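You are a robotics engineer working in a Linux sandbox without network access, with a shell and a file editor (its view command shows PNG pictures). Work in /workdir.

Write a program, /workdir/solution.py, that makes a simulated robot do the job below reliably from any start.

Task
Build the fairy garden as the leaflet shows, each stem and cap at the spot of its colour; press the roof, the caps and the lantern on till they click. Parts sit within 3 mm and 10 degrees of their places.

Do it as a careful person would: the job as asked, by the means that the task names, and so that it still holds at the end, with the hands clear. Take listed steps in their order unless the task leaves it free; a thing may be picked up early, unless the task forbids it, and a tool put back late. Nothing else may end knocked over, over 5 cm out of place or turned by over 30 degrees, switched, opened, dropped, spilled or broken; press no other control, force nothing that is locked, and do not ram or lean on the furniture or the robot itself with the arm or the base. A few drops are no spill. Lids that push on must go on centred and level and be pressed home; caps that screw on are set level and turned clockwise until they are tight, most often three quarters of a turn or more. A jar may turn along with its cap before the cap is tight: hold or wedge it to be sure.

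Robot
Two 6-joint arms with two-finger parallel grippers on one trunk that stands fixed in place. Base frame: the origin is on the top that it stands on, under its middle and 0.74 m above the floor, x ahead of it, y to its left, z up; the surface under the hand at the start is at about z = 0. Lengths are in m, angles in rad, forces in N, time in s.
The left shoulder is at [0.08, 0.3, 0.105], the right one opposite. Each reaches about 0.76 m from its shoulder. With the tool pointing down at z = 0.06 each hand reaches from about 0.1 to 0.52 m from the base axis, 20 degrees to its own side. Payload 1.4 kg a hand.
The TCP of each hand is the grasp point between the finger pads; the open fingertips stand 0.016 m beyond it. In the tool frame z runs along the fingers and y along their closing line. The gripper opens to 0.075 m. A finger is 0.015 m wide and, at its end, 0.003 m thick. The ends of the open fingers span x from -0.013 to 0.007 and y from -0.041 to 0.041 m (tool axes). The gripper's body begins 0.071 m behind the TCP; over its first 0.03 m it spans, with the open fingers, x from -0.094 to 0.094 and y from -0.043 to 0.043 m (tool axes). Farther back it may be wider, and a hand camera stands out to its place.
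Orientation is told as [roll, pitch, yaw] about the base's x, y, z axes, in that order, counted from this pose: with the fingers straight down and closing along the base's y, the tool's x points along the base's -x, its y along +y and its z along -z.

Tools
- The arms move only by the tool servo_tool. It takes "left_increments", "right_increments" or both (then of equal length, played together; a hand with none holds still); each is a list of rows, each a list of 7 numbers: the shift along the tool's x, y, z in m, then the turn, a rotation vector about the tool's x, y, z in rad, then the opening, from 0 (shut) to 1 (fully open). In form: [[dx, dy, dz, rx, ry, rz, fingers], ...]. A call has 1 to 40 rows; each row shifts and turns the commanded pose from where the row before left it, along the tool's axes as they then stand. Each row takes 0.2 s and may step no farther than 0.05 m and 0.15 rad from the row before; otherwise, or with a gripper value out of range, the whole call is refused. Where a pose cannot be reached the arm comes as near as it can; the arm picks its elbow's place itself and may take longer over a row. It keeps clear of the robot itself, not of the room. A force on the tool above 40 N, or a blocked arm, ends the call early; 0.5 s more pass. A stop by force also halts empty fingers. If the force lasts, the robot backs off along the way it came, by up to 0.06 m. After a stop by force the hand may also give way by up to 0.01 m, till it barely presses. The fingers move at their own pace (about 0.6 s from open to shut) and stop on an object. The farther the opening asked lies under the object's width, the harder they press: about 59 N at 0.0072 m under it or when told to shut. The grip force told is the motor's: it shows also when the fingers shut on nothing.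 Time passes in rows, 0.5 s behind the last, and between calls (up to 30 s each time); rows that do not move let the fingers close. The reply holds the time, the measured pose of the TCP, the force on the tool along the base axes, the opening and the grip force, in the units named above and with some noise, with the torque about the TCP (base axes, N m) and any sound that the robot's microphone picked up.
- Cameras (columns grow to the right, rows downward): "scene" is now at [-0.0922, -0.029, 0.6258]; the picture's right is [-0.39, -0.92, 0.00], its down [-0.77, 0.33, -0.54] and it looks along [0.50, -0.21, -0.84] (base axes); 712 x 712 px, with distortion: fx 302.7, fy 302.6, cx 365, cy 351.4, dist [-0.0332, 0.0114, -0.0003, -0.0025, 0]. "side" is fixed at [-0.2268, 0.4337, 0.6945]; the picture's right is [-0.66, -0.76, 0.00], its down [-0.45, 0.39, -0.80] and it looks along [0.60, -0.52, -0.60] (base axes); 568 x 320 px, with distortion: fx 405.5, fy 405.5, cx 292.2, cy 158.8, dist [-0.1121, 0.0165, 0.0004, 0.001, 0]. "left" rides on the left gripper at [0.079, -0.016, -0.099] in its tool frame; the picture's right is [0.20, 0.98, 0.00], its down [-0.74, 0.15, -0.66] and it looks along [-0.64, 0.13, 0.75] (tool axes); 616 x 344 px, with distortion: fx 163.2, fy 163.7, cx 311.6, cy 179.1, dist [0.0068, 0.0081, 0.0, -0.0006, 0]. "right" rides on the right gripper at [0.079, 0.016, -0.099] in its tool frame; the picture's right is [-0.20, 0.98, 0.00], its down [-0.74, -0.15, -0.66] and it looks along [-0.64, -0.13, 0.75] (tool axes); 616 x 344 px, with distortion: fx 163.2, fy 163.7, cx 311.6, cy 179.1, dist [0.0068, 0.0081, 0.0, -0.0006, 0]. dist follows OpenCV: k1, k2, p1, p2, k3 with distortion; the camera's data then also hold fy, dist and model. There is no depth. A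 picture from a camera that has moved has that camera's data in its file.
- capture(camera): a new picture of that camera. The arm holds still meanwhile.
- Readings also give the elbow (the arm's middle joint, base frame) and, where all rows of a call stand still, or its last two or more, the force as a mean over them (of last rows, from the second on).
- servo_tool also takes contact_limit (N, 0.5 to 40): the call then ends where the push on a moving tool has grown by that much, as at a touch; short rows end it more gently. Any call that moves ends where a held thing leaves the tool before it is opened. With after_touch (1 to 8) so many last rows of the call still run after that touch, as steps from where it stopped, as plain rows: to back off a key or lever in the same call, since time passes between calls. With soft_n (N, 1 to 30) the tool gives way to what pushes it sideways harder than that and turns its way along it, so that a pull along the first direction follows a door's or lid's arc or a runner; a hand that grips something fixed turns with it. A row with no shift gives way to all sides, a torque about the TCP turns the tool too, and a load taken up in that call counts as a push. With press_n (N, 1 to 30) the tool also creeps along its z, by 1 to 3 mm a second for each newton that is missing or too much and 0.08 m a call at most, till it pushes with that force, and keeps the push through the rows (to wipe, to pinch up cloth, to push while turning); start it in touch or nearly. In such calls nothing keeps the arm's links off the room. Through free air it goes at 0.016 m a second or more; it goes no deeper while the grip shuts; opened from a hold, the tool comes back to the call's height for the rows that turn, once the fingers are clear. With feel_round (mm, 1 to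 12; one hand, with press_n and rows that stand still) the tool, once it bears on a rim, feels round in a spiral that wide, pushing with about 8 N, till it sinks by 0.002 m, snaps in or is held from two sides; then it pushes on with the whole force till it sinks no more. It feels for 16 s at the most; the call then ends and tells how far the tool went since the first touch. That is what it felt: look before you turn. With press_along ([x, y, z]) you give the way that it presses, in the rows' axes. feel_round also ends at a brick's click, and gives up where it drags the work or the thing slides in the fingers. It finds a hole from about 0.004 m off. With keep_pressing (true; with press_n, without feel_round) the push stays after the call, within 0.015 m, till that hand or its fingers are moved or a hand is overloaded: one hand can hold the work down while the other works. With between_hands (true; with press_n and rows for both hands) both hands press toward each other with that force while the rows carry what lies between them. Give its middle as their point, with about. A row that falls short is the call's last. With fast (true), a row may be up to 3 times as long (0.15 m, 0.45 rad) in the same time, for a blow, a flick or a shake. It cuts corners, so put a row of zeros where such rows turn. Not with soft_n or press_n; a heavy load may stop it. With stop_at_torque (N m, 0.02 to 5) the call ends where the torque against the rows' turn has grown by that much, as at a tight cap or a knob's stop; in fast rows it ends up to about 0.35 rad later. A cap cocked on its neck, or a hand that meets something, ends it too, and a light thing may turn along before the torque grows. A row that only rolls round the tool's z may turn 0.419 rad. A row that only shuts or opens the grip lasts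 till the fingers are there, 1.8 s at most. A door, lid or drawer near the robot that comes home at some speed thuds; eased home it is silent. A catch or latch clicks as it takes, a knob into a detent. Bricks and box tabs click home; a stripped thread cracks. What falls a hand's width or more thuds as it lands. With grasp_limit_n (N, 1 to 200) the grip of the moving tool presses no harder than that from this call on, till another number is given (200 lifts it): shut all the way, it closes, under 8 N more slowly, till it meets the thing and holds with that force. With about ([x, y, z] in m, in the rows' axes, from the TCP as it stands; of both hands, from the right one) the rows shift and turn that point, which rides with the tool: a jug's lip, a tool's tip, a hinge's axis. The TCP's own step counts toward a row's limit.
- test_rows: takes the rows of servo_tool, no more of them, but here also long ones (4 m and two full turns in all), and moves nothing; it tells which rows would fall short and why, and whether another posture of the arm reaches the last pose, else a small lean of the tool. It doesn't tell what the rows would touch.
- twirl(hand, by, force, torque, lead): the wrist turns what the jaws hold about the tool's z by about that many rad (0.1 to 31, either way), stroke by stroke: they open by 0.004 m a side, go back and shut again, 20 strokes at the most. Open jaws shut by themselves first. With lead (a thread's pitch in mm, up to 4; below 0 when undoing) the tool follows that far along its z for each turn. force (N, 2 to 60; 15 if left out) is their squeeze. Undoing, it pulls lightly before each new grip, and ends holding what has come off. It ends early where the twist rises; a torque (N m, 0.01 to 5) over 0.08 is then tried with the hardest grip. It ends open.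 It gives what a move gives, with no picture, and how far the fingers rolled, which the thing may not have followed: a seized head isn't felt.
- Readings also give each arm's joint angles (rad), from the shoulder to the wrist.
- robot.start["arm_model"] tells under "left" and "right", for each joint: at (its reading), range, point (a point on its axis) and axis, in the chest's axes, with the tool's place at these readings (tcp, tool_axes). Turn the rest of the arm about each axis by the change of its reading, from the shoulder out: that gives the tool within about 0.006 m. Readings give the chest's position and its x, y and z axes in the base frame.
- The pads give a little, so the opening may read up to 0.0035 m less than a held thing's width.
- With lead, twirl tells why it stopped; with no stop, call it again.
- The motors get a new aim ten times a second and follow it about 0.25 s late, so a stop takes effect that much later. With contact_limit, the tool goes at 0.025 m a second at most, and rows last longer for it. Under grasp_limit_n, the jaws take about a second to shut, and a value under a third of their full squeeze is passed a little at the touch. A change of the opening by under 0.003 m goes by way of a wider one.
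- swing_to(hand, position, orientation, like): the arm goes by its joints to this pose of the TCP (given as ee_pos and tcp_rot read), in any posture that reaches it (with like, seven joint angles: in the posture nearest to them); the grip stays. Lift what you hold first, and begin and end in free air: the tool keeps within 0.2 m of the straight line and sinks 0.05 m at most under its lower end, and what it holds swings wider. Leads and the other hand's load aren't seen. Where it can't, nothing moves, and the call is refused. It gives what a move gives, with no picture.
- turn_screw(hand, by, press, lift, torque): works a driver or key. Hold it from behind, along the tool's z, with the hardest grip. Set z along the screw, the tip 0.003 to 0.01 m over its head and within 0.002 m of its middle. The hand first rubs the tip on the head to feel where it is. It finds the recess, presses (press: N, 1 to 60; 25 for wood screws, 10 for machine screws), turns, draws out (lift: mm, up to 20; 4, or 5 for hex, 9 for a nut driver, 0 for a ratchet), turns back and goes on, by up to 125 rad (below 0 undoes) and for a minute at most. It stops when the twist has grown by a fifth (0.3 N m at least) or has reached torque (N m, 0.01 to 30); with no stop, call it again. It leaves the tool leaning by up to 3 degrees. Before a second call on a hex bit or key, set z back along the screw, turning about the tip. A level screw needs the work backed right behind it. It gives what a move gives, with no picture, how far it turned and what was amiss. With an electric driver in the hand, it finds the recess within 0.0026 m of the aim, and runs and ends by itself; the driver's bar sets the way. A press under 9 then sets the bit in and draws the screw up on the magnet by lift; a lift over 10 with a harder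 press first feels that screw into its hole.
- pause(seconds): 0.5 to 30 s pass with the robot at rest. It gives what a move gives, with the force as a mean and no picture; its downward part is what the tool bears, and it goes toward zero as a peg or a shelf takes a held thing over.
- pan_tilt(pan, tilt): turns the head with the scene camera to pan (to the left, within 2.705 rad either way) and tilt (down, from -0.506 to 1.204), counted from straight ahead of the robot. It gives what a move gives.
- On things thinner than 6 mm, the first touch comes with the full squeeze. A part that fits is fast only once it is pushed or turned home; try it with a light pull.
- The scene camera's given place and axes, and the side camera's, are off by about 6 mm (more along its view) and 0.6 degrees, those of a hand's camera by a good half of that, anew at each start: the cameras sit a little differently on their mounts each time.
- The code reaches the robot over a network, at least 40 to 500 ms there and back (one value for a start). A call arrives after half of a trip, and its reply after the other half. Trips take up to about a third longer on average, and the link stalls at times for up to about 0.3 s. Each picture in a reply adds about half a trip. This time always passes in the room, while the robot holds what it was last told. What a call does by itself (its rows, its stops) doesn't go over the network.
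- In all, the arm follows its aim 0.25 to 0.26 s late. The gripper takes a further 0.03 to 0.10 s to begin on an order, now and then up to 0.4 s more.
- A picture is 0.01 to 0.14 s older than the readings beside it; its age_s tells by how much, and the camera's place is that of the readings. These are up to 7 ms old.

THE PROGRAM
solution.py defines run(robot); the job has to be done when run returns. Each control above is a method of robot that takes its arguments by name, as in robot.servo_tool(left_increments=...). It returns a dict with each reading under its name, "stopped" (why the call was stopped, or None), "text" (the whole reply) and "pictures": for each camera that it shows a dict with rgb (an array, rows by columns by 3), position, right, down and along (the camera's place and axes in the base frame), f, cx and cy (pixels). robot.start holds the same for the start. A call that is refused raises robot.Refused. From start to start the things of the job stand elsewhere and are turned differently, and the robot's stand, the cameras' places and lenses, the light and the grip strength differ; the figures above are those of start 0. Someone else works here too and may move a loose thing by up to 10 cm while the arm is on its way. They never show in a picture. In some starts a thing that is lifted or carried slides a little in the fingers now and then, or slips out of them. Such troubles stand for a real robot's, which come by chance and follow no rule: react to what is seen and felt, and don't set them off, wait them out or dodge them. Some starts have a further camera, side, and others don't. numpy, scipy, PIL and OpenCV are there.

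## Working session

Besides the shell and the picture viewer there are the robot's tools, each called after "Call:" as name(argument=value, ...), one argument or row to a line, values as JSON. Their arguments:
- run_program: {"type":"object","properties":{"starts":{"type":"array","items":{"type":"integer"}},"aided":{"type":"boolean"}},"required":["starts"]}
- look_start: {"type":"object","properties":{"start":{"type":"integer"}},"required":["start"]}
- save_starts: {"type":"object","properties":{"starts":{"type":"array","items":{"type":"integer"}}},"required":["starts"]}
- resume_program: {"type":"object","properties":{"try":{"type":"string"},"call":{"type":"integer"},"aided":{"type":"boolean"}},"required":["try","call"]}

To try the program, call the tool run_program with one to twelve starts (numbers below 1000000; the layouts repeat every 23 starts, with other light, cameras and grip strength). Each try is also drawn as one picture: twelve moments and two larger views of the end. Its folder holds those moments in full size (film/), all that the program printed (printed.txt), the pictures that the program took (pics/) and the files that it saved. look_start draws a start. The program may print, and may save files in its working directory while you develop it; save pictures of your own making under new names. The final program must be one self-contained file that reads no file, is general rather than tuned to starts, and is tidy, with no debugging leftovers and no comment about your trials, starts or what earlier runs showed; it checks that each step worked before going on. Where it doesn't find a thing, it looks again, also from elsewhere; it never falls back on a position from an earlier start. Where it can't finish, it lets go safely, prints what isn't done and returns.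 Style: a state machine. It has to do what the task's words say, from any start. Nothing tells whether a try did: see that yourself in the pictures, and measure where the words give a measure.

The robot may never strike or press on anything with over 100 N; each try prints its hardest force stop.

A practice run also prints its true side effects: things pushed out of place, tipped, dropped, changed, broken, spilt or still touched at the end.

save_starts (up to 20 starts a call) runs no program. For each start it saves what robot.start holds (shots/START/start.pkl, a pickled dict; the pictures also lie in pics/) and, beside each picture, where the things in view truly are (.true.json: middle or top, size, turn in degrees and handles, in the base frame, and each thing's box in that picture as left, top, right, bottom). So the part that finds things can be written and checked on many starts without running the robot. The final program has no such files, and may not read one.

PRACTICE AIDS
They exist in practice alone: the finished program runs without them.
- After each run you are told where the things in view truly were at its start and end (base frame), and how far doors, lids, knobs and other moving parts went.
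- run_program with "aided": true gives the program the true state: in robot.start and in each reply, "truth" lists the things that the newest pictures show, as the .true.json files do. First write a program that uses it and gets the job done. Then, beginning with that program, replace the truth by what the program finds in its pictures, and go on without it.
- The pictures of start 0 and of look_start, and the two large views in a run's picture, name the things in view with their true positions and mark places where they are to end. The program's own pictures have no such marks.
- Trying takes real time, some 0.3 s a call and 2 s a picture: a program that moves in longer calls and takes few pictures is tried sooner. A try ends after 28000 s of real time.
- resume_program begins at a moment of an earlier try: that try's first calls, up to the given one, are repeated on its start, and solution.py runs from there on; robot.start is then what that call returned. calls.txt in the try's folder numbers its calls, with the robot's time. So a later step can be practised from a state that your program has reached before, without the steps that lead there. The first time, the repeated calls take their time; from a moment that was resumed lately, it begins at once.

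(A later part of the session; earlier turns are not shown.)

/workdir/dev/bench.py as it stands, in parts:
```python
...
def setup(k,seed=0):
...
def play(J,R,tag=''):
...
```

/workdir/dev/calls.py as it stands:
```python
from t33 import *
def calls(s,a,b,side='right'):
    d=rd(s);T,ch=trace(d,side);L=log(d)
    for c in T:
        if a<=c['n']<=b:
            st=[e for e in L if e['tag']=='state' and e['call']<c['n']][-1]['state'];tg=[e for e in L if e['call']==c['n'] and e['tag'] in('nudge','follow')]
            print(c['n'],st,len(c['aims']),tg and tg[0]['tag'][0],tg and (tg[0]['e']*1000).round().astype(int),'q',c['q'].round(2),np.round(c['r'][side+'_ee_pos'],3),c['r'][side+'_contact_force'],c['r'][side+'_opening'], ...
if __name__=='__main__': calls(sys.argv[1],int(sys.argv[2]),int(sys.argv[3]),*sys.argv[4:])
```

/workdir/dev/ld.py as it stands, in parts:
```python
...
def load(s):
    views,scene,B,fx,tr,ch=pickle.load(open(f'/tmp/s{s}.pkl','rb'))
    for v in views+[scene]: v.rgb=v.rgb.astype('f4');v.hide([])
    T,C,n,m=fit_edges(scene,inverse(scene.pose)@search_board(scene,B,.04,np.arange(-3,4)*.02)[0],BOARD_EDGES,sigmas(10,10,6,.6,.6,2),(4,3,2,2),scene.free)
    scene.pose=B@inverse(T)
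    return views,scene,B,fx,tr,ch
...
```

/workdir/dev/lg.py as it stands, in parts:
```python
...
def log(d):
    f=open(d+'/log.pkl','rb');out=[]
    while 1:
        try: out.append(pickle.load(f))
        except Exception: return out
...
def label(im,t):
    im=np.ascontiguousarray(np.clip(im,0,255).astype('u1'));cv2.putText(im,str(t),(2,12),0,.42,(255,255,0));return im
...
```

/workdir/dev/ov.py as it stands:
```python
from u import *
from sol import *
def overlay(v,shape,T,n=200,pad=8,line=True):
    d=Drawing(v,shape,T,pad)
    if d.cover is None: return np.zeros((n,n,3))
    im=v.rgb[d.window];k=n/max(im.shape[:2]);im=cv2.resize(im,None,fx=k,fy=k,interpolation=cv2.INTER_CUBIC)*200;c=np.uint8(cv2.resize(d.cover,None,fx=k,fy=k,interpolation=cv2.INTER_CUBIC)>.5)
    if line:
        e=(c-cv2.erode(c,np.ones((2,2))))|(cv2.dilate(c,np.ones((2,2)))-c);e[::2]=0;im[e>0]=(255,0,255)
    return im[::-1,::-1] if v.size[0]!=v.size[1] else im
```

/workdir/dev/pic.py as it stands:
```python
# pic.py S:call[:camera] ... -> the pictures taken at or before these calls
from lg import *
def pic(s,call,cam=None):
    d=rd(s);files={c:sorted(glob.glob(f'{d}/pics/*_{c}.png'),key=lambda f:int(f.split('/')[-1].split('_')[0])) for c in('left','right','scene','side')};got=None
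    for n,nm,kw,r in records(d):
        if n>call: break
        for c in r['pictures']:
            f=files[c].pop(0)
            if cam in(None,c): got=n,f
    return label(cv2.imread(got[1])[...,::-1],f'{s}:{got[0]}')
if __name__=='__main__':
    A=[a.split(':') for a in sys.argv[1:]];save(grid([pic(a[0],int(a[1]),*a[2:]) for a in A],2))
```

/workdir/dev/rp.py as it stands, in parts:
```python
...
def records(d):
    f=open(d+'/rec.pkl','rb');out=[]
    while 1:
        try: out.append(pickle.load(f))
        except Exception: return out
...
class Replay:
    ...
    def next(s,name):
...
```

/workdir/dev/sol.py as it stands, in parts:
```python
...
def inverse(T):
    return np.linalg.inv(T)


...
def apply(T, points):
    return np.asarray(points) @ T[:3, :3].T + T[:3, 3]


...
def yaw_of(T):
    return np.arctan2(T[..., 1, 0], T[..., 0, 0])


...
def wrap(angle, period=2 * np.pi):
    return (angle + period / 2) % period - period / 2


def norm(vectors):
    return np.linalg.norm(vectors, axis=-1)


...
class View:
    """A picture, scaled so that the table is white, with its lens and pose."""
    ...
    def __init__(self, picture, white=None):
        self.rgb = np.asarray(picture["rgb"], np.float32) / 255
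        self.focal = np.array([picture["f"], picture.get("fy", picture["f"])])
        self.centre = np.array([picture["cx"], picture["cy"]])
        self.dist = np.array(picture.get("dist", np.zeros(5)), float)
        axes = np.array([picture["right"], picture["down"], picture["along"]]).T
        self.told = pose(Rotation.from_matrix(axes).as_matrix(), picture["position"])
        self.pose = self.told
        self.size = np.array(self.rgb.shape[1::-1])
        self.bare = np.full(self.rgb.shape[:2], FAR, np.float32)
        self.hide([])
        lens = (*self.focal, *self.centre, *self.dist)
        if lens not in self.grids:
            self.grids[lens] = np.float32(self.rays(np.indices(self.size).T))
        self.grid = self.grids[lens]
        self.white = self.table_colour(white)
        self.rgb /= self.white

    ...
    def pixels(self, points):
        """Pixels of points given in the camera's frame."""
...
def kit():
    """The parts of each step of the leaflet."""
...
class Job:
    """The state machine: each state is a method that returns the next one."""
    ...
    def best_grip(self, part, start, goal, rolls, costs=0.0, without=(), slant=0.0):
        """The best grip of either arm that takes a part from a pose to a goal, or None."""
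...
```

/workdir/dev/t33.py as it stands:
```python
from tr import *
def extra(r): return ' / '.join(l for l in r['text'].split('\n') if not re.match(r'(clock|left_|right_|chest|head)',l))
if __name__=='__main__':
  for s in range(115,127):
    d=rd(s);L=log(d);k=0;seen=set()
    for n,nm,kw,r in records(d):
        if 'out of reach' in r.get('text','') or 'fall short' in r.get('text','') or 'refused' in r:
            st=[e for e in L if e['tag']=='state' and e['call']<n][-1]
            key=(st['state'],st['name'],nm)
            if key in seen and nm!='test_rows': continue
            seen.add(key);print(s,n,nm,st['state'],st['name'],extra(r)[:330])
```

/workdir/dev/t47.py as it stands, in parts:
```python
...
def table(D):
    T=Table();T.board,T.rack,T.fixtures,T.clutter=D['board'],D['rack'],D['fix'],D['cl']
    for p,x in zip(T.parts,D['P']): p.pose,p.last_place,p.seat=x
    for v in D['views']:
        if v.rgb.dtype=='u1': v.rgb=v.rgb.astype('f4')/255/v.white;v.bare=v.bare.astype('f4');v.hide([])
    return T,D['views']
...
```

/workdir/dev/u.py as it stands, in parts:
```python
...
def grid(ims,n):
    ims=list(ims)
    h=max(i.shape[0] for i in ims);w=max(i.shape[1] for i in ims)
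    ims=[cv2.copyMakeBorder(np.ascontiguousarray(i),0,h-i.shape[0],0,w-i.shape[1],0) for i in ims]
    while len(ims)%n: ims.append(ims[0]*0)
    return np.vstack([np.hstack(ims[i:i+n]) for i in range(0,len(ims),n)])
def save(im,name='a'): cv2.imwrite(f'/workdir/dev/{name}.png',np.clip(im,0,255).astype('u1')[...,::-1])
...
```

```bash
cd /workdir/dev && export OMP_NUM_THREADS=1 OPENBLAS_NUM_THREADS=1 && python3 calls.py 179 84 101; python3 tr.py 179 "lower storey" 80 112; python3 tr.py 179 "electric tea light" 80 112;  python3 tr.py 178 "tree stump" 490 510; python3 calls.py 178 494 506
```

```text
84 release 13 f [ 0 -1  3 -3  0  0] q [-0.02  0.14  1.74  1.26  1.56 -0.07] [ 0.325 -0.306  0.107] [0.2, -0.4, -1.7] 0.0458 
86 approach 9 f [-1 -3 -4  1 -4 -1] q [ 0.7  -0.22  2.1   1.27  1.55  0.22] [ 0.181 -0.182  0.105] [0.4, 0.5, -1.0] 0.0558 
88 grasp 7 f [-1 -4  5  1 -4  0] q [ 0.7  -0.18  2.27  1.07  1.55  0.22] [ 0.18  -0.184  0.055] [0.3, -0.5, 0.0] 0.0558 
90 grasp 8 f [  4 -22 -31  62   3   1] q [ 0.7  -0.16  2.33  1.    1.56  0.22] [ 0.178 -0.185  0.038] [0.2, 1.2, 11.7] 0.0557 
91 grasp 6 n [  4 -24 -35  64   4  12] q [ 0.7  -0.16  2.33  1.    1.56  0.23] [ 0.178 -0.184  0.038] [0.7, 0.3, 13.7] 0.0557 
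92 grasp 6 n [  6 -26 -33  63  10  12] q [ 0.7  -0.16  2.33  1.    1.57  0.23] [ 0.179 -0.185  0.038] [-2.2, 0.0, 12.8] 0.0556 
93 grasp 6 n [  4 -23 -34  64   9  10] q [ 0.7  -0.16  2.33  1.    1.57  0.23] [ 0.179 -0.186  0.038] [-2.4, -0.1, 12.9] 0.0556 
94 grasp 6 n [  2 -26 -31  61   7   9] q [ 0.7  -0.16  2.33  1.    1.56  0.22] [ 0.179 -0.185  0.038] [-2.4, -1.0, 14.6] 0.0556 
95 grasp 6 n [  3 -25 -32  63   6   3] q [ 0.7  -0.16  2.33  1.    1.57  0.22] [ 0.179 -0.186  0.038] [-1.6, -2.0, 11.9] 0.0556 
96 grasp 6 n [  3 -27 -31  61   4   6] q [ 0.7  -0.16  2.33  1.    1.56  0.22] [ 0.179 -0.185  0.038] [-0.9, 0.1, 13.1] 0.0556 
98 grasp 6 n [  3 -26 -28  57   6   4] q [ 0.7  -0.16  2.33  0.99  1.57  0.22] [ 0.179 -0.186  0.037] [-0.9, -0.3, 11.1] 0.0556 
99 recover 11 f [ 0  1 -3  0  0 -1] q [ 0.7  -0.22  2.14  1.24  1.57  0.22] [ 0.18  -0.185  0.096] [2.4, 0.7, 0.2] 0.0558 
100 approach 12 f [-1 -3  3 -6  2  5] q [ 0.9  -0.26  2.14  1.27  1.56 -0.63] [ 0.182 -0.186  0.103] [-0.4, -0.5, -1.4] 0.0558 
495 grasp 13 f [-4 -7  6  0 -5 -1] q [-1.04  0.13  1.9   0.35  1.81  0.2 ] [ 0.253 -0.689  0.108] [-1.6, 2.2, -1.2] 0.0272 
496 carry 10 f [ -9 -11   8   5 -10  -7] q [-0.72 -0.49  2.42  0.46  1.55 -0.06] [ 0.27  -0.484  0.103] [-1.2, 0.8, -1.0] 0.0272 
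498 carry 4 [] [] q [-0.72 -0.47  2.43  0.44  1.55 -0.06] [ 0.272 -0.485  0.099] [3.5, -0.7, -2.5] 0.0 / stopped in row 2 (right hand): the held thing left the too
499 recover 5 [] [] q [-0.72 -0.48  2.43  0.44  1.55 -0.06] [ 0.271 -0.485  0.1  ] [2.5, -0.4, -3.1] 0.0 
500 recover 5 [] [] q [-0.72 -0.48  2.42  0.44  1.55 -0.06] [ 0.271 -0.485  0.1  ] [2.1, -1.0, -3.4] 0.012 
502 recover 5 f [ 1 -9 -2  2  1  1] q [-0.72 -0.5   2.37  0.51  1.56 -0.06] [ 0.271 -0.484  0.118] [1.7, -1.6, 1.8] 0.012 
503 seek 13 f [-1  0 -2  0 -2 -3] q [-1.1  -0.1   1.96  1.01  1.24  0.62] [ 0.251 -0.505  0.13 ] [1.1, 0.1, -0.1] 0.075 
505 seek 19 f [-2  0 -8  4  1 -1] q [-0.78  0.43  1.35  1.48  1.57 -0.94] [ 0.27  -0.557  0.117] [1.7, -1.2, 1.6] 0.075 
```

```bash
cd /workdir/dev && export OMP_NUM_THREADS=1 OPENBLAS_NUM_THREADS=1 && cat tr.py; python3 tr.py 179 lower 80 112; python3 tr.py 179 tea 80 112;  python3 tr.py 178 stump 490 510; python3 pic.py 179:85:right 179:87:right 179:101:right 178:497:right 178:504:right 178:506:right
```

```text
# believed vs true poses
from lg import *
K={p.name:p for p in sum(kit(),[])}
def tname(n): return NM.get(n,'toadstool cap' if 'cap' in n else n)
def truths(d):
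    return {n:r.get('truth') or [] for n,nm,kw,r in records(d) if nm in('capture','start')}
def tboard(T):
    b=[x for x in T if x['name']=='garden base']
    return flat(*b[0]['centre'][:2],np.radians(b[0]['yaw'])) if b else None
def err(T,name,P,B):
    """true middle minus believed middle, in believed frame, by way of the board"""
    Bt=tboard(T)
    if Bt is None: return None
    c=apply(P,K[name].middle);c_=[(apply(B@inverse(Bt),x['centre']),x) for x in T if x['name']==tname(name)]
    if not c_: return None
    p,x=min(c_,key=lambda e:norm(e[0]-c))
    return (p-c,x) if norm(p-c)<.03 else None
def detail(s,name,a=0,b=1e9):
    d=rd(s);TR=truths(d);B=None;nm=None;L=log(d)
    B=[e for e in L if e['tag']=='sight'][0]['old']
    for e in L:
        t=e['tag']
        if t=='state': nm=e['name']
        if t=='sight' and e['board'] is not None: B=e['board']
        if nm!=name or not a<=e['call']<=b: continue
        if t in('measure','above','verify'):
            r=err(TR.get(e['call'],[]),name,e['T'],B);R=(e['T']@e.get('pinch',np.eye(4)))[:3,:3]
            print(e['call'],t,r and ((r[0]@R*1000).round(1),'tilt',r[1]['tilt']))
        if t=='probe': print(e['call'],'   probe',(e['at']*1000).round(1),e['force'],np.degrees(rotvec(e['part'][:3,:3]@flat(0,0,-yaw_of(e['part']))[:3,:3])).round(1))
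if __name__=='__main__': detail(sys.argv[1],sys.argv[2],*map(int,sys.argv[3:]))
```

View /workdir/dev/a.png

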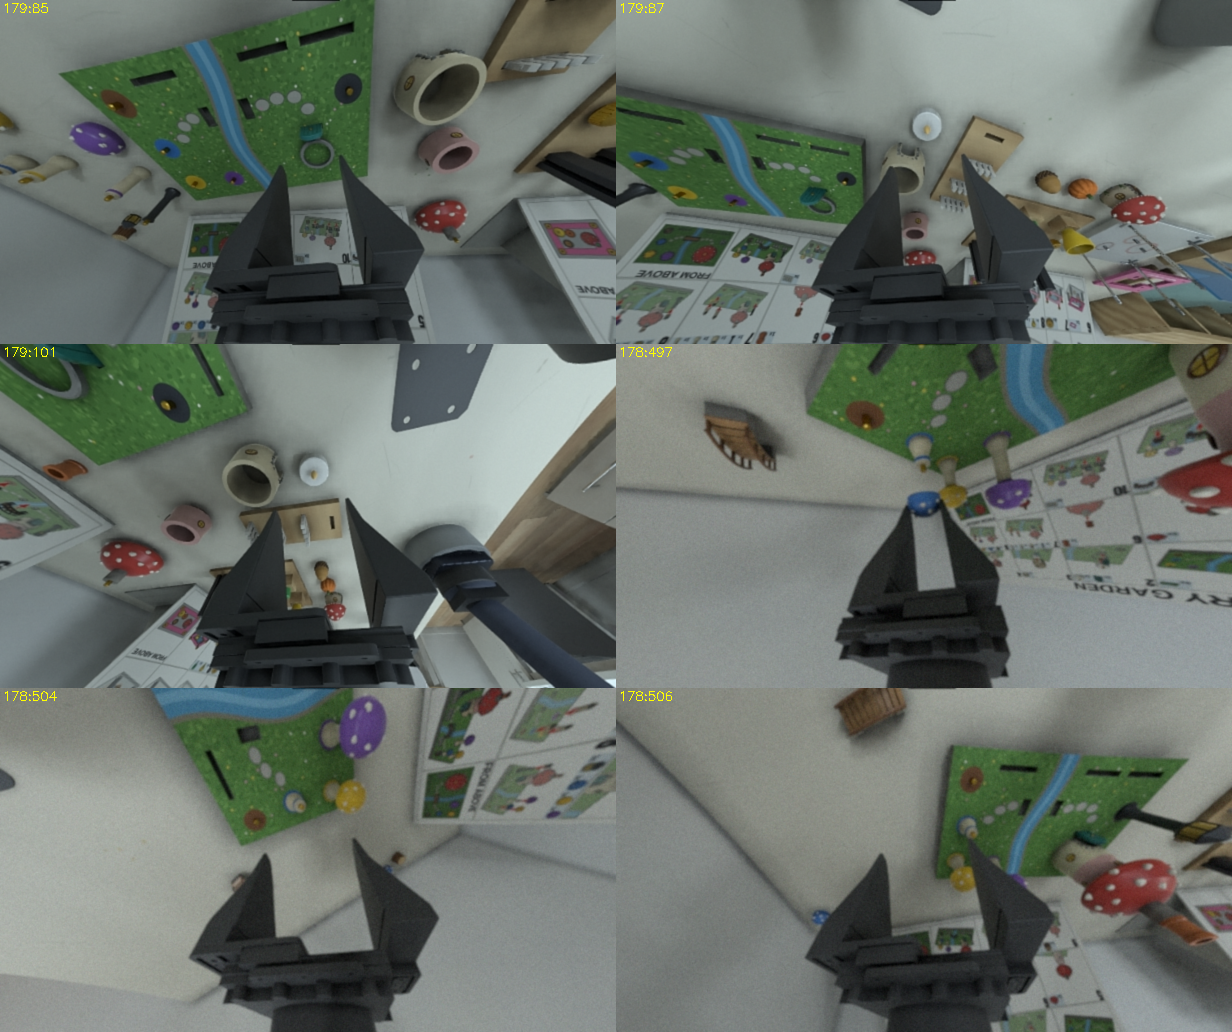

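```bash
cd /workdir/dev && export OMP_NUM_THREADS=1 OPENBLAS_NUM_THREADS=1 && cat > t70.py <<'EOF'
from lg import *
K={p.name:p for p in sum(kit(),[])}
rows=[]
for b in ('018','019','022','023'):
  for d in sorted(glob.glob(f'../runs/{b}_*')):
    cur=None
    for e in log(d):
        t=e['tag']
        if t=='state': st=e['state']
        if t=='grip': cur=dict(d=d[-3:],name=e['name'],p=np.arcsin(e['hold'][2,0]),hold=e['hold'],M=[],tr=None,call=e['call'],F=None);rows.append(cur)
        if cur is None: continue
        if t=='grasp': cur['o']=e['opening']
        if t=='measure' and not e.get('loose'): cur['M'].append(inverse(e['tool'])@e['T'])
        if t=='press': cur['F']=e['asked']
        if t=='trouble' and not cur['tr']: cur['tr']=(st,e['text'][:60])
for r in rows:
    if r['tr'] and ('left the' in r['tr'][1] or 'slid' in r['tr'][1] or "isn't held" in r['tr'][1]): print(r['d'],r['call'],r['name'],'p%.2f'%r['p'],r.get('o'),r['tr'])
print()
import collections
for name in ('purple cap','yellow cap','blue cap'):
    by=collections.defaultdict(list)
    for r in rows:
        if r['name']==name and len(r['M'])>1: by[round(r['p'],2)].append(np.r_[r['o'],apply(r['hold'],[0,0,.0045]),apply(r['M'][1],[0,0,.0045])]*1000)
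    for p in sorted(by):
        a=np.array(by[p]);print(name,p,len(a),'open',a[:,0].mean().round(1),a[:,0].min().round(1),'plan',a[:,1:4].mean(0).round(1),'meas',a[:,4:].mean(0).round(1),a[:,4:].std(0).round(1))
EOF
python3 t70.py; cat ../src/55_grip.py
```

```text
129 300 medium stem p-0.15 0.0129 ('carry', 'it has slid in the fingers')
141 111 lower storey p-0.15 0.0528 ('grasp', 'stopped in row 13 (left hand): the held thing left the tool;')
143 153 upper storey p-0.30 0.0484 ('carry', 'it has slid in the fingers')
173 43 door p-0.05 0.0041 ('carry', 'it has slid in the fingers')
178 486 blue cap p-0.75 0.0272 ('carry', 'stopped in row 2 (right hand): the held thing left the tool;')

purple cap -0.3 1 open 39.4 39.4 plan [-0.7 -2.5 14.3] meas [ 1.9  0.  14. ] [0. 0. 0.]
purple cap -0.15 46 open 40.3 39.0 plan [-0.9 -1.4 13.8] meas [-0.   0.3 13.6] [0.9 0.3 1.1]
yellow cap -0.15 42 open 34.2 33.1 plan [-1.2 -1.3 13.8] meas [-1.3  0.1 15.7] [1.  0.2 1. ]
yellow cap 0.0 4 open 33.5 33.3 plan [-0.6 -0.7 13. ] meas [-0.9  0.2 15.1] [0.7 0.3 1.6]
yellow cap 0.45 1 open 34.8 34.8 plan [-1.1  1.1 14.5] meas [-4.3 -0.1 16. ] [0. 0. 0.]
blue cap -0.75 10 open 28.2 27.2 plan [-4.4 -0.3 14. ] meas [ 1.8 -0.3 17.1] [0.7 0.2 2. ]
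blue cap -0.6 11 open 28.2 27.4 plan [-3.8 -0.8 14.4] meas [ 0.7 -0.1 17.1] [1.7 0.2 1.4]
blue cap -0.45 5 open 28.4 27.8 plan [-3.  -1.1 14.5] meas [-0.3 -0.1 17.3] [1.3 0.3 0.6]
blue cap -0.3 5 open 28.7 28.6 plan [-1.4 -2.1 14.3] meas [-0.7 -0.1 16.5] [1.7 0.2 0.9]
blue cap -0.15 2 open 28.2 28.1 plan [-0.9 -1.6 13.8] meas [-2.4  0.3 16.1] [0.3 0.1 0.2]
blue cap 0.0 4 open 28.0 27.5 plan [ 0.4 -0.9 13. ] meas [-1.8 -0.  14.8] [0.5 0.2 0.6]
blue cap 0.15 4 open 28.1 27.8 plan [ 0.1 -0.1 13.8] meas [-2.2 -0.  15.4] [0.5 0.1 0.3]
blue cap 0.3 4 open 28.2 27.7 plan [-0.3  0.6 14.3] meas [-3.6 -0.  16. ] [0.5 0.1 0.3]
blue cap 0.45 2 open 28.3 28.1 plan [-0.9  1.2 14.5] meas [-5.2  0.1 16.7] [0.1 0.  0.9]
blue cap 0.6 1 open 28.4 28.4 plan [-1.6  1.6 14.4] meas [-4.4  0.3 16.3] [0. 0. 0.]


# ---------------------------------------------------------------- choosing a grip

GAPS = np.array([0.011, 0.0075, 0.005])
HEADROOM = 0.078


def holds_on(part, start, turns, width, tips):
    """The poses, in a part's frame, in which the tool can close on it where it stands or lies."""
    middle = apply(start, (tips + 0.006) * UP)
    low = max(middle[2] - 0.006, apply(start, part.cloud)[:, 2].min() + 0.0005)
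    turns = [turn for turn in np.radians(turns) if abs(np.cos(turn) * start[2, 1]) < 0.05] or np.radians([90, 270])
    leans = [tool_pose(0, 0, pitch) @ shift(*-PAD) for pitch in np.linspace(0.9, -0.9, 13 if len(turns) > 2 else 37)]
    leans = np.array([shift(z=-apply(T, FINGERTIPS)[:, 2].min()) @ T for T in leans])
    holds = np.reshape([inverse(start) @ flat(*middle[:2], yaw_of(start) + turn, low) @ leans for turn in turns], (-1, 4, 4))
    x, y, z = np.moveaxis(carry(inverse(holds), part.cloud), -1, 0) / MM
    by_fingers = (z < 16) & (x > np.interp(z, FINGER[:, 0], FINGER[:, 1])) & (x < 8)
    return holds[~(by_fingers & (abs(y) > width / MM / 2 + 3)).any(1)]


def way_out(arm, tools, lift, rise):
    """Three postures from low to high: straight up by `lift`, then on up to `rise`, backwards if the tool leans far."""
    back = -tools[..., :3, 2]
    way = np.array([tools] * 3)
    way[1:, ..., 2, 3] += lift
    way[2, ..., :3, 3] += (rise - lift) * np.where(back[..., 2:] < 0.87, back / np.maximum(back[..., 2:], 0.5), UP)
    q = arm.solve(way)
    q[2, ..., 3] = np.minimum(q[2, ..., 3], arm.chain.high[3] - 0.08)
    return q


def pinch_of(hold):
    """The frame between the pads, with y along their closing line and z along the part."""
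    return pose(np.c_[np.cross(hold[:3, 1], UP), hold[:3, 1], UP], apply(hold, PAD))


class Reach:
    """How well an arm can bring its fingers down to each of many poses, round a part of some width, and press there."""

    def __init__(self, arm, tools, width, lift, ground, solids, force=0.0):
        self.arm, self.lift, self.rise = arm, lift, max(HEADROOM - ground, lift + 0.008)
        _, first, index = np.unique(tools.reshape(-1, 16).round(4) + 0, axis=0, return_index=True, return_inverse=True)
        q = way_out(arm, tools.reshape(-1, 4, 4)[first], lift, self.rise)
        margin = arm.chain.margin(q).min(0)
        strain = abs(np.nan_to_num(q[0]) - arm.chain.ZERO) @ [0, 0, 0, 0, 4, 0.5] + 0.1 / np.maximum(margin, 0.04)
        rooms, openings, left = np.full(len(first), -1.0), np.zeros(len(first)), np.flatnonzero(margin > 0.04)
        for gap in GAPS[::-1]:
            opening = min(width + 2 * gap, FULL_OPENING)
            room = np.minimum(arm.body.room(q[:, left], solids, opening, enough=0.012).min(0), gap - 0.002)
            left, room = left[room > rooms[left]], room[room > rooms[left]]
            rooms[left], openings[left] = room, opening
            left = left[room > gap - 0.0021]
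        free = rooms > 0.001
        if force and free.any():
            strain[free] += np.clip(-arm.body.own_room(arm.chain.pressing(q[0, free], force), width) / MM + 2, 0, force)
        scores = np.where(free, -24 / (rooms / MM + 1.5) - strain, -np.inf)
        self.score, self.room, self.opening = (each[index].reshape(tools.shape[:-2]) for each in (scores, rooms, openings))

    def berth(self, *index):
        return Berth(self.arm, self.opening[index], self.lift, self.rise, self.room[index])


class Berth:
    """How the hand comes down to a part, or goes up from it."""

    def __init__(self, arm, opening, lift, rise, room):
        self.arm, self.opening, self.lift, self.rise, self.room = arm, opening, lift, rise, room

    def way(self, tool):
        return way_out(self.arm, tool, self.lift, self.rise)


class Grip:
    """A way to take a part up and set it down.

    onset, hold: the tool's pose on the part before and after the fingers shut. roll: the turn it is given where it is set.
    """

    def __init__(self, onset, hold, roll, width, pick, place, score):
        self.arm, self.onset, self.hold, self.pinch, self.roll = pick.arm, onset, hold, pinch_of(hold), roll
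        self.width, self.pick, self.place, self.score = width, pick, place, score

    def likeness(self, other):
        return (self.arm is other.arm) * np.exp(-(norm(between(self.hold, other.hold)[3:]) / 0.5) ** 2)


def find_grips(arm, part, start, goal, rolls, costs, solids, slant):
    """The grips by which the arm can take the part from a pose to a goal, where it is turned by one of the rolls.

    slant: the angle at which the fingers' closing line stands to the table at first.
    """
    grips, force = [], 0 if goal[2, 3] == 0 else 14 if part.clicks else 5
    for number, (turns, width, tips) in enumerate(part.grips):
        width, tips = width * MM, tips * MM
        lifts = [max(((part.cloud - tips * UP) @ T[..., 2, :3].T).max() + 0.005, 0.025) for T in (start, rolls)]
        holds = holds_on(part, start, turns, width, tips)
        pinches = np.reshape([pinch_of(hold) for hold in holds], (-1, 4, 4)) if slant else np.eye(4)
        onsets = pinches @ pose(rot([slant, 0, 0])) @ inverse(pinches) @ holds
        pick = Reach(arm, start @ onsets, width, lifts[0], apply(start, part.cloud)[:, 2].min(), solids)
        level = abs(holds[:, :3, 1] @ rolls[:, 2, :3].T) < 0.05
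        pairs = np.argwhere(level & np.isfinite(pick.score)[:, None])
        place = Reach(arm, goal @ rolls[pairs[:, 1]] @ holds[pairs[:, 0]], width, lifts[1], goal[2, 3], solids, force)
        pitches = np.arcsin(holds[:, 2, 0].clip(-1, 1))
        ease = pick.score - 3 * abs(pitches + 0.05) - 12 * np.maximum(-pitches - 0.3, 0) ** 2 - 3 * number
        scores = place.score + ease[pairs[:, 0]] - costs[pairs[:, 1]]
        order = np.argsort(-scores)[:np.isfinite(scores).sum()]
        for n in order[np.unique(pairs[order, 0], return_index=True)[1]]:
            i, k = pairs[n]
            grips.append(Grip(onsets[i], holds[i], rolls[k], width, pick.berth(i), place.berth(n), scores[n]))
    return grips


class Mouth:
    """Where the held part would seem to be if it truly sat in its place, as its touches there show."""

    CELL = 0.00025
    OFFSETS = (np.stack(np.indices((65, 65, 49)), -1) - [32, 32, 24]) * CELL

    def __init__(self, part, ray):
        """ray: the direction in which the camera sees the part, along which it tells least."""
        along = self.OFFSETS @ ray
        across = norm(self.OFFSETS - along[..., None] * ray)
        self.odds = (1 + (along * max(abs(ray[2]), 0.5) / 0.002) ** 2 + (across / 0.001) ** 2) ** -3
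        self.part, self.aim, self.misses = part, np.zeros(3), 0

    def touched(self, place, pressed):
        """Takes in where the part seemed to come to rest. Returns the chance that it is in or, if pressed, home."""
        def near(height):
            return 0.9 / (1 + ((z - height) / 0.7) ** 2) ** 2

        lead, z = self.part.lead / MM, (place[2] - self.OFFSETS[..., 2]) / MM
        fits = 0.9 * np.exp(-(norm(place[:2] - self.OFFSETS[..., :2]) / (self.part.play + 0.0002)) ** 3)
        partway = ((z > -0.5) & (z < lead - 1)) / lead
        inside = self.odds * (fits + 0.02) * (0.85 * near(0) + 0.15 * partway if pressed else partway)
        self.odds = inside + self.odds * ((1 - fits) * near(lead - 0.3) + 0.0002)
        chance = inside[z < (3 if pressed else lead)].sum() / self.odds.sum()
        self.odds /= self.odds.sum()
        return chance

    def aim_anew(self, aside=False):
        """Aims at the likeliest place or, to learn the height of the rim, beside it."""
        best = blur(self.odds.sum(2), 0.7 * self.part.play / self.CELL).argmax()
        self.aim = np.r_[self.OFFSETS[:, :, 0, :2].reshape(-1, 2)[best] + 0.0025 * aside, (self.odds * self.OFFSETS[..., 2]).sum()]
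        self.odds = ndimage.gaussian_filter(self.odds, 0.6)
        self.misses += 1
```

```bash
cd /workdir/dev && cat bench.py; cat job.py | head -60
```

```text
# planning benchmark with an ideal robot: python3 bench.py layouts seed
from lg import *
import traceback
def layout(k):
    f=f'/workdir/dev/lay/{k}.pkl'
    if os.path.exists(f): return pickle.load(open(f,'rb'))
    if k<12 or glob.glob(f'/workdir/runs/*_start{115+k}'):
        from job import job
        S=145 if k==7 else 115+k;L=log(rd(S));c=[e for e in L if e['tag']=='grip'][0]['call'];J,_,m=job(S,c);T=J.table
        cv=lambda s:(s.pose,*s.half[:2],s.radius,s.half[2],-s.half[2])
        D=dict(board=T.board,rack=T.rack,fix={a:cv(s) for a,s in T.fixtures.items()},cl=[cv(s) for s in T.clutter],P=[p.pose for p in T.parts],err=J.arm.chain.errors)
        os.makedirs('/workdir/dev/lay',exist_ok=True);pickle.dump(D,open(f,'wb'));return D
    tr=truth(k);P=lambda t,z=0:flat(*t['centre'][:2],np.radians(t['yaw']),z)
    T=Table();T.board=P([t for t in tr if t['name']=='garden base'][0]);T.take_as_crowded();T.place_wall([View(start(k)['pictures']['scene'])]);T.fixtures['leaflet']=Solid(shift(.51,T.board[1,3]-.03)@LEAFLET_LEAN@shift(.1),.205,.215,0,.006,-.2)
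    poses=[]
    for p in T.parts:
        t=next((t for t in tr if t['name']==NM.get(p.name,p.name)),None)
        if t: tr.remove(t)
        poses.append(t and P(t,.005*p.racked))
    return dict(board=T.board,rack=poses[0]@inverse(RACK_SLOTS[0]),fix={a:(s.pose,*s.half[:2],s.radius,s.half[2],-s.half[2]) for a,s in T.fixtures.items()},cl=[],P=poses,err=Chain.USUAL)
Arm.FRICTION=Arm.FRICTION*0;Arm.DROOP=Arm.DROOP*0
sol.fit_shape=lambda views,shape,T,*a,**k:(T,.6)
_sg=Arm.set_grip
def setup(k,seed=0):
    D=layout(k);R=Fake(k);J=Job(R);Tb=J.table;rng=np.random.default_rng(seed*100+k)
    if 'wall' in D['fix']: D['fix']['wall']=(shift(.25,round(D['fix']['wall'][0][1,3]*20)/20+.002),1,.206,0,1)
    M=shift(*rng.uniform(-.025,.025,2)) if seed else np.eye(4)
    Tb.board=M@D['board'];Tb.rack=M@D['rack'];Tb.fixtures={a:Solid(M@s[0],*s[1:]) for a,s in D['fix'].items()};Tb.clutter=[Solid(M@s[0],*s[1:]) for s in D['cl']]
    for p,T in zip(Tb.parts,D['P']):
        if T is None: p.moves=99
        else: p.pose=M@T@flat(0,0,rng.uniform(-.5,.5)*(seed>0)*(not p.racked))
    J.arm.chain.errors=D['err'].copy();J.arm.hand=inverse(J.arm.chain.mount@step(D['err'][21:]))
    J.surveyed=J.arm.calibrated=True
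    J.tuck(J.arms[1],[-1.0]);J.tuck(J.arm)
    Tb.review=lambda *a:True;Tb.match_stance=lambda *a:None;Tb.sight=lambda v,r=0:Tb.board
    def cal(): J.arm.calibrated=True;return J.approach
    J.calibrate=cal;J.missing=lambda *a:[]
    def f(s,o): R.r[s.side+'_opening']=o or J.grip.width;_sg(s,o)
    Arm.set_grip=f
    def push(s,*a): s.clicked=True
    Arm.push=push
    for a in J.arms: a.mark_hand=lambda v:None
    return J,R
def play(J,R,tag=''):
    st=J.choose;t=time.process_time();out=''
    sol.print=lambda *a:None
    while st:
        if st==J.grasp:
            g=J.grip;p=np.arcsin(g.hold[2,0])
            if J.spot is not None or g.score<-14 or p<-.55 or J.arm.side=='left': out+=f" [{J.part.name} {J.arm.side[0]}{g.score:.0f} p{p:.2f}{' STOP' if J.spot is not None else ''}]"
        try: st=st()
        except Trouble as e: out+=f" !{J.part and J.part.name} {st.__name__} {e}";st=J.after_trouble(e)
    print(tag,'cpu %.0f'%(time.process_time()-t),out,'LEFT',[p.name for p in J.table.parts if p.seat is None and p.moves<99],flush=True)
if __name__=='__main__':
    for k in eval(sys.argv[1]):
        for seed in eval(sys.argv[2]) if sys.argv[2:] else [0]: play(*setup(k,seed),f'{k}/{seed}')
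# the Job of a recorded try at a given call (own code)
from lg import *
import types
def job(s,call,own=True):
    d=rd(s);m=types.ModuleType('m');src=source(d,own);exec(compile(src,'m','exec'),m.__dict__)
    R=Replay(d,call+1,strict=True);m.print=lambda *a:None;got={}
    def L(tag,**k):
        if tag=='state': got['J']=sys._getframe(1).f_locals.get('job') or sys._getframe(1).f_locals.get('self')
    m.LOG=L;pic=m.Arm.picture;got['v']=[]
    def p(a): v=pic(a);got['v'].append(v);got['v']=got['v'][:14]+got['v'][14:][-3:];return v
    m.Arm.picture=p
    try: m.run(R)
    except End: pass
    return got['J'],got['v'],m
```

```bash
cd /workdir/dev && export OMP_NUM_THREADS=1 OPENBLAS_NUM_THREADS=1 && cat > t71.py <<'EOF'
from bench import *
old=Job.last_grip
OUT=[]
def lg_(s,part,start):
    g=old(s,part,start)
    if part.period==180 and g and start is part.pose:
        turn=abs(wrap(yaw_of(s.table.board@part.rolls)-yaw_of(start)))
        h=s.best_grip(part,start,s.table.board@part.goal,part.rolls,100*(turn>1.6))
        f=lambda g:'%.1f p%.2f w%.0f r%.0f/%.0f'%(g.score,np.arcsin(g.hold[2,0]),g.width*1e3,g.pick.room*1e3,g.place.room*1e3)
        OUT.append(part.name[0]+(' same' if abs(h.score-g.score)<1e-6 else ' [%s -> %s]'%(f(g),f(h))))
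    return g
Job.last_grip=lg_
for k in eval(sys.argv[1]):
    OUT.clear();J,R=setup(k,0);play(J,R,f'{k}');print('     ',' '.join(OUT),flush=True)
EOF
(python3 t71.py "range(0,12)" > /tmp/a.txt & python3 t71.py "range(12,23)" > /tmp/b.txt; wait); cat /tmp/a.txt /tmp/b.txt | grep '^ '
```

```text
      b same f same f same f [-10.6 p-0.35 w5 r9/9 -> -10.7 p-0.35 w5 r9/9]
      b same f same f same f [-12.2 p-0.40 w5 r7/7 -> -112.2 p-0.40 w5 r7/7]
      b same f same f [-8.9 p-0.20 w5 r8/9 -> -9.4 p-0.20 w5 r8/9] f [-7.7 p-0.20 w5 r9/9 -> -11.1 p-0.05 w43 r8/5]
      b same f same f same f same
      b [-11.8 p-0.50 w20 r9/6 -> -12.7 p0.10 w20 r2/5] f same f same f [-9.1 p-0.30 w5 r9/9 -> -9.4 p-0.25 w5 r7/9]
      b same f same f same f [-7.8 p-0.10 w5 r9/9 -> -7.9 p-0.10 w5 r9/9]
      b same f same f same f [-14.3 p0.10 w43 r6/6 -> -16.1 p-0.45 w43 r8/6]
      b same f [-9.2 p0.00 w5 r9/5 -> -9.6 p-0.05 w5 r9/3] f same f [-6.4 p-0.05 w5 r9/9 -> -11.6 p-0.05 w5 r9/5]
      b same f same f same f [-9.4 p-0.35 w5 r9/9 -> -10.6 p-0.35 w5 r9/9]
      b same f [-8.0 p0.15 w5 r9/9 -> -10.3 p-0.05 w5 r9/3] f [-11.0 p-0.45 w5 r9/9 -> -12.2 p-0.40 w5 r6/9] f [-6.2 p-0.05 w5 r9/9 -> -8.8 p0.15 w5 r9/9]
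      b same f same f same f [-10.4 p-0.35 w5 r9/9 -> -11.5 p-0.35 w5 r9/9]
      b same f same f same f [-7.9 p-0.20 w5 r8/9 -> -10.6 p-0.05 w43 r8/5]
      b same f same f [-7.1 p-0.00 w5 r9/9 -> -7.3 p-0.15 w5 r9/8] f [-6.6 p-0.00 w5 r9/9 -> -6.8 p-0.00 w5 r9/9]
      b same f [-7.6 p0.15 w5 r9/9 -> -10.1 p-0.05 w5 r9/3] f [-6.0 p-0.05 w5 r9/9 -> -7.8 p-0.15 w5 r9/8] f [-7.5 p-0.30 w5 r9/9 -> -10.9 p-0.05 w43 r8/5]
      b same f same f same f [-12.1 p-0.45 w5 r9/9 -> -12.6 p-0.45 w5 r9/9]
      b same f same f same f [-12.8 p-0.50 w5 r8/9 -> -12.9 p0.35 w5 r9/9]
      b [-11.5 p-0.55 w20 r9/8 -> -111.5 p-0.55 w20 r9/8] f [-9.2 p0.15 w5 r9/9 -> -9.5 p-0.15 w5 r9/3] f same f same
      b same f same f same f [-11.1 p-0.45 w5 r7/9 -> -13.4 p-0.05 w43 r3/5]
      b same f [-8.8 p0.00 w5 r6/5 -> -10.7 p-0.05 w5 r7/3] f [-7.9 p-0.20 w5 r9/9 -> -8.6 p-0.20 w5 r9/9] f [-10.3 p-0.35 w5 r5/9 -> -11.5 p-0.05 w43 r6/5]
      b same f same f same f same
      b same f same f same f [-11.2 p-0.45 w5 r9/9 -> -14.7 p-0.40 w5 r4/9]
      b [-12.6 p-0.50 w20 r9/6 -> -112.6 p-0.50 w20 r9/6] f same f same f same
      b [-13.3 p-0.50 w20 r9/6 -> -113.3 p-0.50 w20 r9/6] f same f same f [-11.6 p-0.40 w5 r7/9 -> -111.6 p-0.40 w5 r7/9]
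```

```bash
cd /workdir/dev && export OMP_NUM_THREADS=1 OPENBLAS_NUM_THREADS=1 && cat pic.py; cat ld.py | head -40; python3 - <<'EOF'
import pickle
E=pickle.load(open('orb19.pkl','rb'))
print(type(E),len(E))
e=E[0] if isinstance(E,list) else next(iter(E.values()))
print(type(e), e.keys() if hasattr(e,'keys') else len(e))
EOF
```

```text
# pic.py S:call[:camera] ... -> the pictures taken at or before these calls
from lg import *
def pic(s,call,cam=None):
    d=rd(s);files={c:sorted(glob.glob(f'{d}/pics/*_{c}.png'),key=lambda f:int(f.split('/')[-1].split('_')[0])) for c in('left','right','scene','side')};got=None
    for n,nm,kw,r in records(d):
        if n>call: break
        for c in r['pictures']:
            f=files[c].pop(0)
            if cam in(None,c): got=n,f
    return label(cv2.imread(got[1])[...,::-1],f'{s}:{got[0]}')
if __name__=='__main__':
    A=[a.split(':') for a in sys.argv[1:]];save(grid([pic(a[0],int(a[1]),*a[2:]) for a in A],2))
from rp import *
from sol import *
import time
S=(92,94,95,98,99,100,101,105,108,109)
NM={'door':'cottage door','tea light':'electric tea light','roof':'cottage roof','stump':'tree stump','bridge':'little bridge','fence':'picket fence'}
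def load(s):
    views,scene,B,fx,tr,ch=pickle.load(open(f'/tmp/s{s}.pkl','rb'))
    for v in views+[scene]: v.rgb=v.rgb.astype('f4');v.hide([])
    T,C,n,m=fit_edges(scene,inverse(scene.pose)@search_board(scene,B,.04,np.arange(-3,4)*.02)[0],BOARD_EDGES,sigmas(10,10,6,.6,.6,2),(4,3,2,2),scene.free)
    scene.pose=B@inverse(T)
    return views,scene,B,fx,tr,ch
def why(J,p,T,a=None,g=0,turns=None):
    a=a or J.arm;Tb=J.table;tn,w,tips=p.grips[g];sol_=Tb.known([p])+Tb.clutter
    H=np.array([[hand_on_part(t,pp,tips*MM) for t in (turns or tn)] for pp in PITCHES]);lift=max(p.height-tips*MM+.005,.025)
    q=a.solve(way_out(T@H,lift,max(HEADROOM-T[2,3],lift+.008)));r=a.body.room(q,sol_,min(.075,w*MM+.015)).min(0)
    print(np.clip(r*1000,-99,99).round().astype(int))
<class 'list'> 257
<class 'dict'> dict_keys(['tag', 'side', 'pic', 'q', 'lag', 'qR', 'lagR', 'opening', 'ownopening', 'B', 'cam', 'tool', 'hand', 'inboard', 'match'])
```

```bash
cd /workdir/dev && export OMP_NUM_THREADS=1 OPENBLAS_NUM_THREADS=1 && python3 - <<'EOF'
from lg import *
E=pickle.load(open('orb19.pkl','rb'))
print(sorted(set(e['tag'] for e in E)))
ims=[]
for e in E:
    if ('fence' in e['tag'] or 'bridge' in e['tag']) and e.get('inboard') is not None:
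        p=e['pic'];v=View(p);c=v.pixels(apply(inverse(e['inboard']),[.056,.010,.035]))
        if not(30<c[0]<586 and 30<c[1]<314): continue
        x,y=c.astype(int);im=p['rgb'][y-30:y+30,x-38:x+38]
        ims.append(label(cv2.resize(im,None,fx=4,fy=4,interpolation=cv2.INTER_CUBIC),e['tag']))
print(len(ims));save(grid(ims[:16],4))
EOF
```

```text
['above blue', 'above bridge', 'above door', 'above fence', 'above lantern', 'above lower', 'above medium', 'above post', 'above pot', 'above purple', 'above roof', 'above short', 'above stump', 'above tall', 'above tea', 'above upper', 'above yellow', 'at blue', 'at bridge', 'at door', 'at fence', 'at lantern', 'at lower', 'at medium', 'at post', 'at pot', 'at purple', 'at roof', 'at short', 'at stump', 'at tall', 'at tea', 'at upper', 'at yellow', 'cal', 'down blue', 'down bridge', 'down door', 'down fence', 'down lantern', 'down lower', 'down medium', 'down post', 'down pot', 'down purple', 'down roof', 'down short', 'down stump', 'down tall', 'down tea', 'down upper', 'down yellow', 'held blue', 'held bridge', 'held door', 'held fence', 'held lantern', 'held lower', 'held medium', 'held post', 'held pot', 'held purple', 'held roof', 'held short', 'held stump', 'held tall', 'held tea', 'held upper', 'held yellow', 'near blue', 'near bridge', 'near door', 'near fence', 'near lantern', 'near lower', 'near medium', 'near post', 'near pot', 'near purple', 'near roof', 'near short', 'near stump', 'near tall', 'near tea', 'near upper', 'near yellow', 'orbit blue', 'orbit bridge', 'orbit door', 'orbit fence', 'orbit lantern', 'orbit lower', 'orbit medium', 'orbit post', 'orbit pot', 'orbit purple', 'orbit roof', 'orbit short', 'orbit stump', 'orbit tall', 'orbit tea', 'orbit upper', 'orbit yellow', 'over blue', 'over bridge', 'over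 door', 'over fence', 'over lantern', 'over lower', 'over medium', 'over post', 'over pot', 'over purple', 'over roof', 'over short', 'over stump', 'over tall', 'over tea', 'over upper', 'over yellow', 'show blue', 'show fence', 'show lantern', 'show purple', 'show stump', 'show yellow']
20
```

View /workdir/dev/a.png

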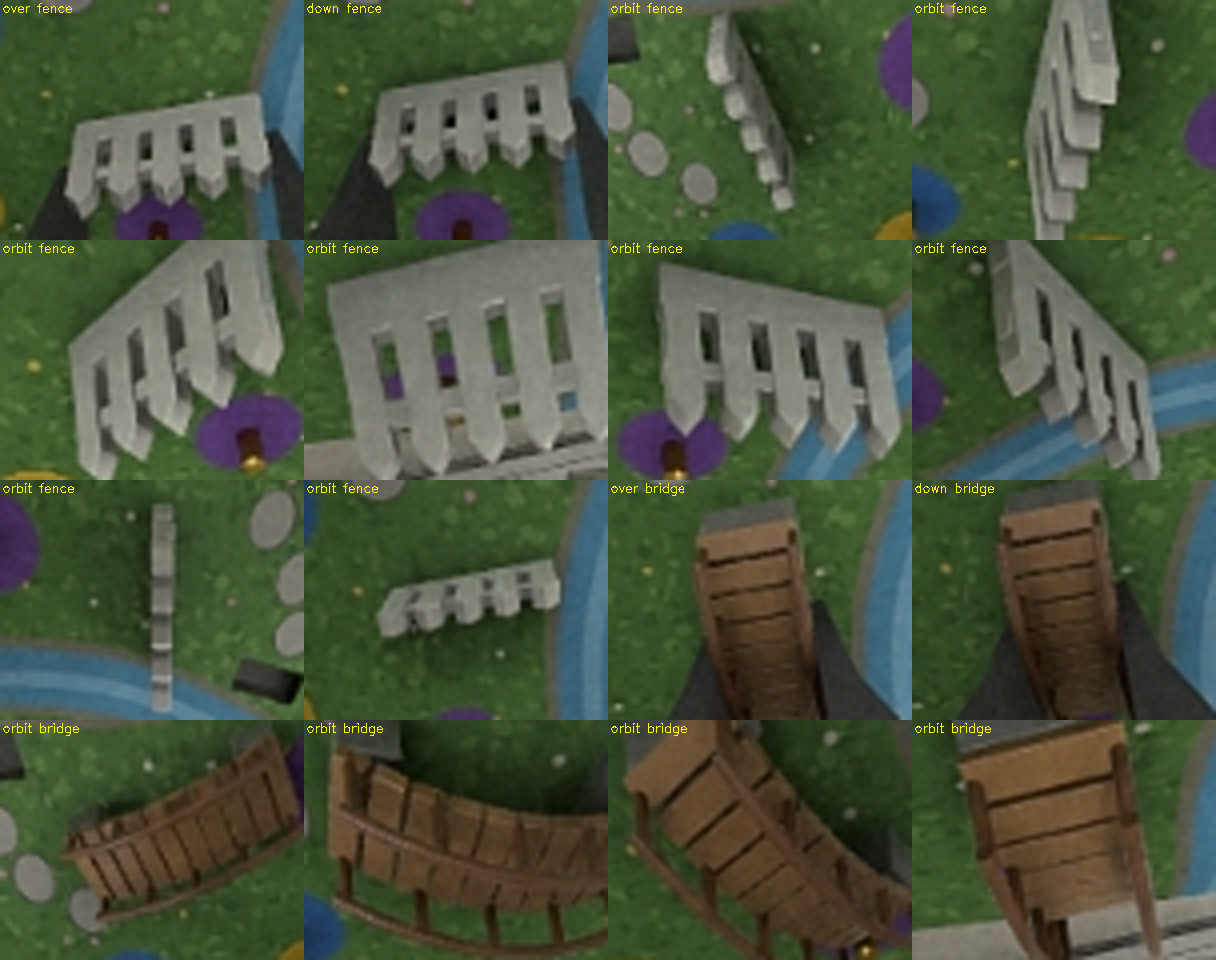

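```bash
cd /workdir/dev && export OMP_NUM_THREADS=1 OPENBLAS_NUM_THREADS=1 && cat > t72.py <<'EOF'
from lg import *
C=[]
for d in sorted(glob.glob('../runs/02[23]_*')):
    files=sorted(glob.glob(f'{d}/pics/*_right.png'),key=lambda f:int(f.split('/')[-1].split('_')[0]))
    for n,nm,kw,r in records(d):
        if 'right' not in r['pictures']: continue
        f=files.pop(0);p=r['pictures']['right']
        F=[x for x in r.get('truth') or [] if x['name']=='picket fence' and abs(x['centre'][2]-.029)<.001]
        for a in F:
            for b in F:
                if a['yaw']>0>b['yaw'] and norm(np.subtract(a['centre'],b['centre']))<.07:
                    c=np.add(a['centre'],b['centre'])/2;v=(c-p['position'])@np.array([p['right'],p['down'],p['along']]).T
                    u=v[:2]/v[2]*p['f']+[p['cx'],p['cy']]
                    if 80<u[0]<536 and 40<u[1]<170:
                        im=cv2.imread(f)[...,::-1];g=im.mean(2)
                        sharp=abs(cv2.GaussianBlur(g,(0,0),.6)-cv2.GaussianBlur(g,(0,0),1.2)).mean()/abs(cv2.GaussianBlur(g,(0,0),1.2)-cv2.GaussianBlur(g,(0,0),2.4)).mean()
                        x,y=u.astype(int);C.append((sharp**2/norm(v),d[-3:],n,im[max(y-45,0):max(y-45,0)+90,x-76:x+76]))
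C.sort(key=lambda e:-e[0]);print(len(C))
save(grid([label(cv2.resize(e[3],None,fx=4,fy=4,interpolation=cv2.INTER_CUBIC),e[1:3]) for e in C[:6]],2))
EOF
python3 t72.py
```

```text
17
```

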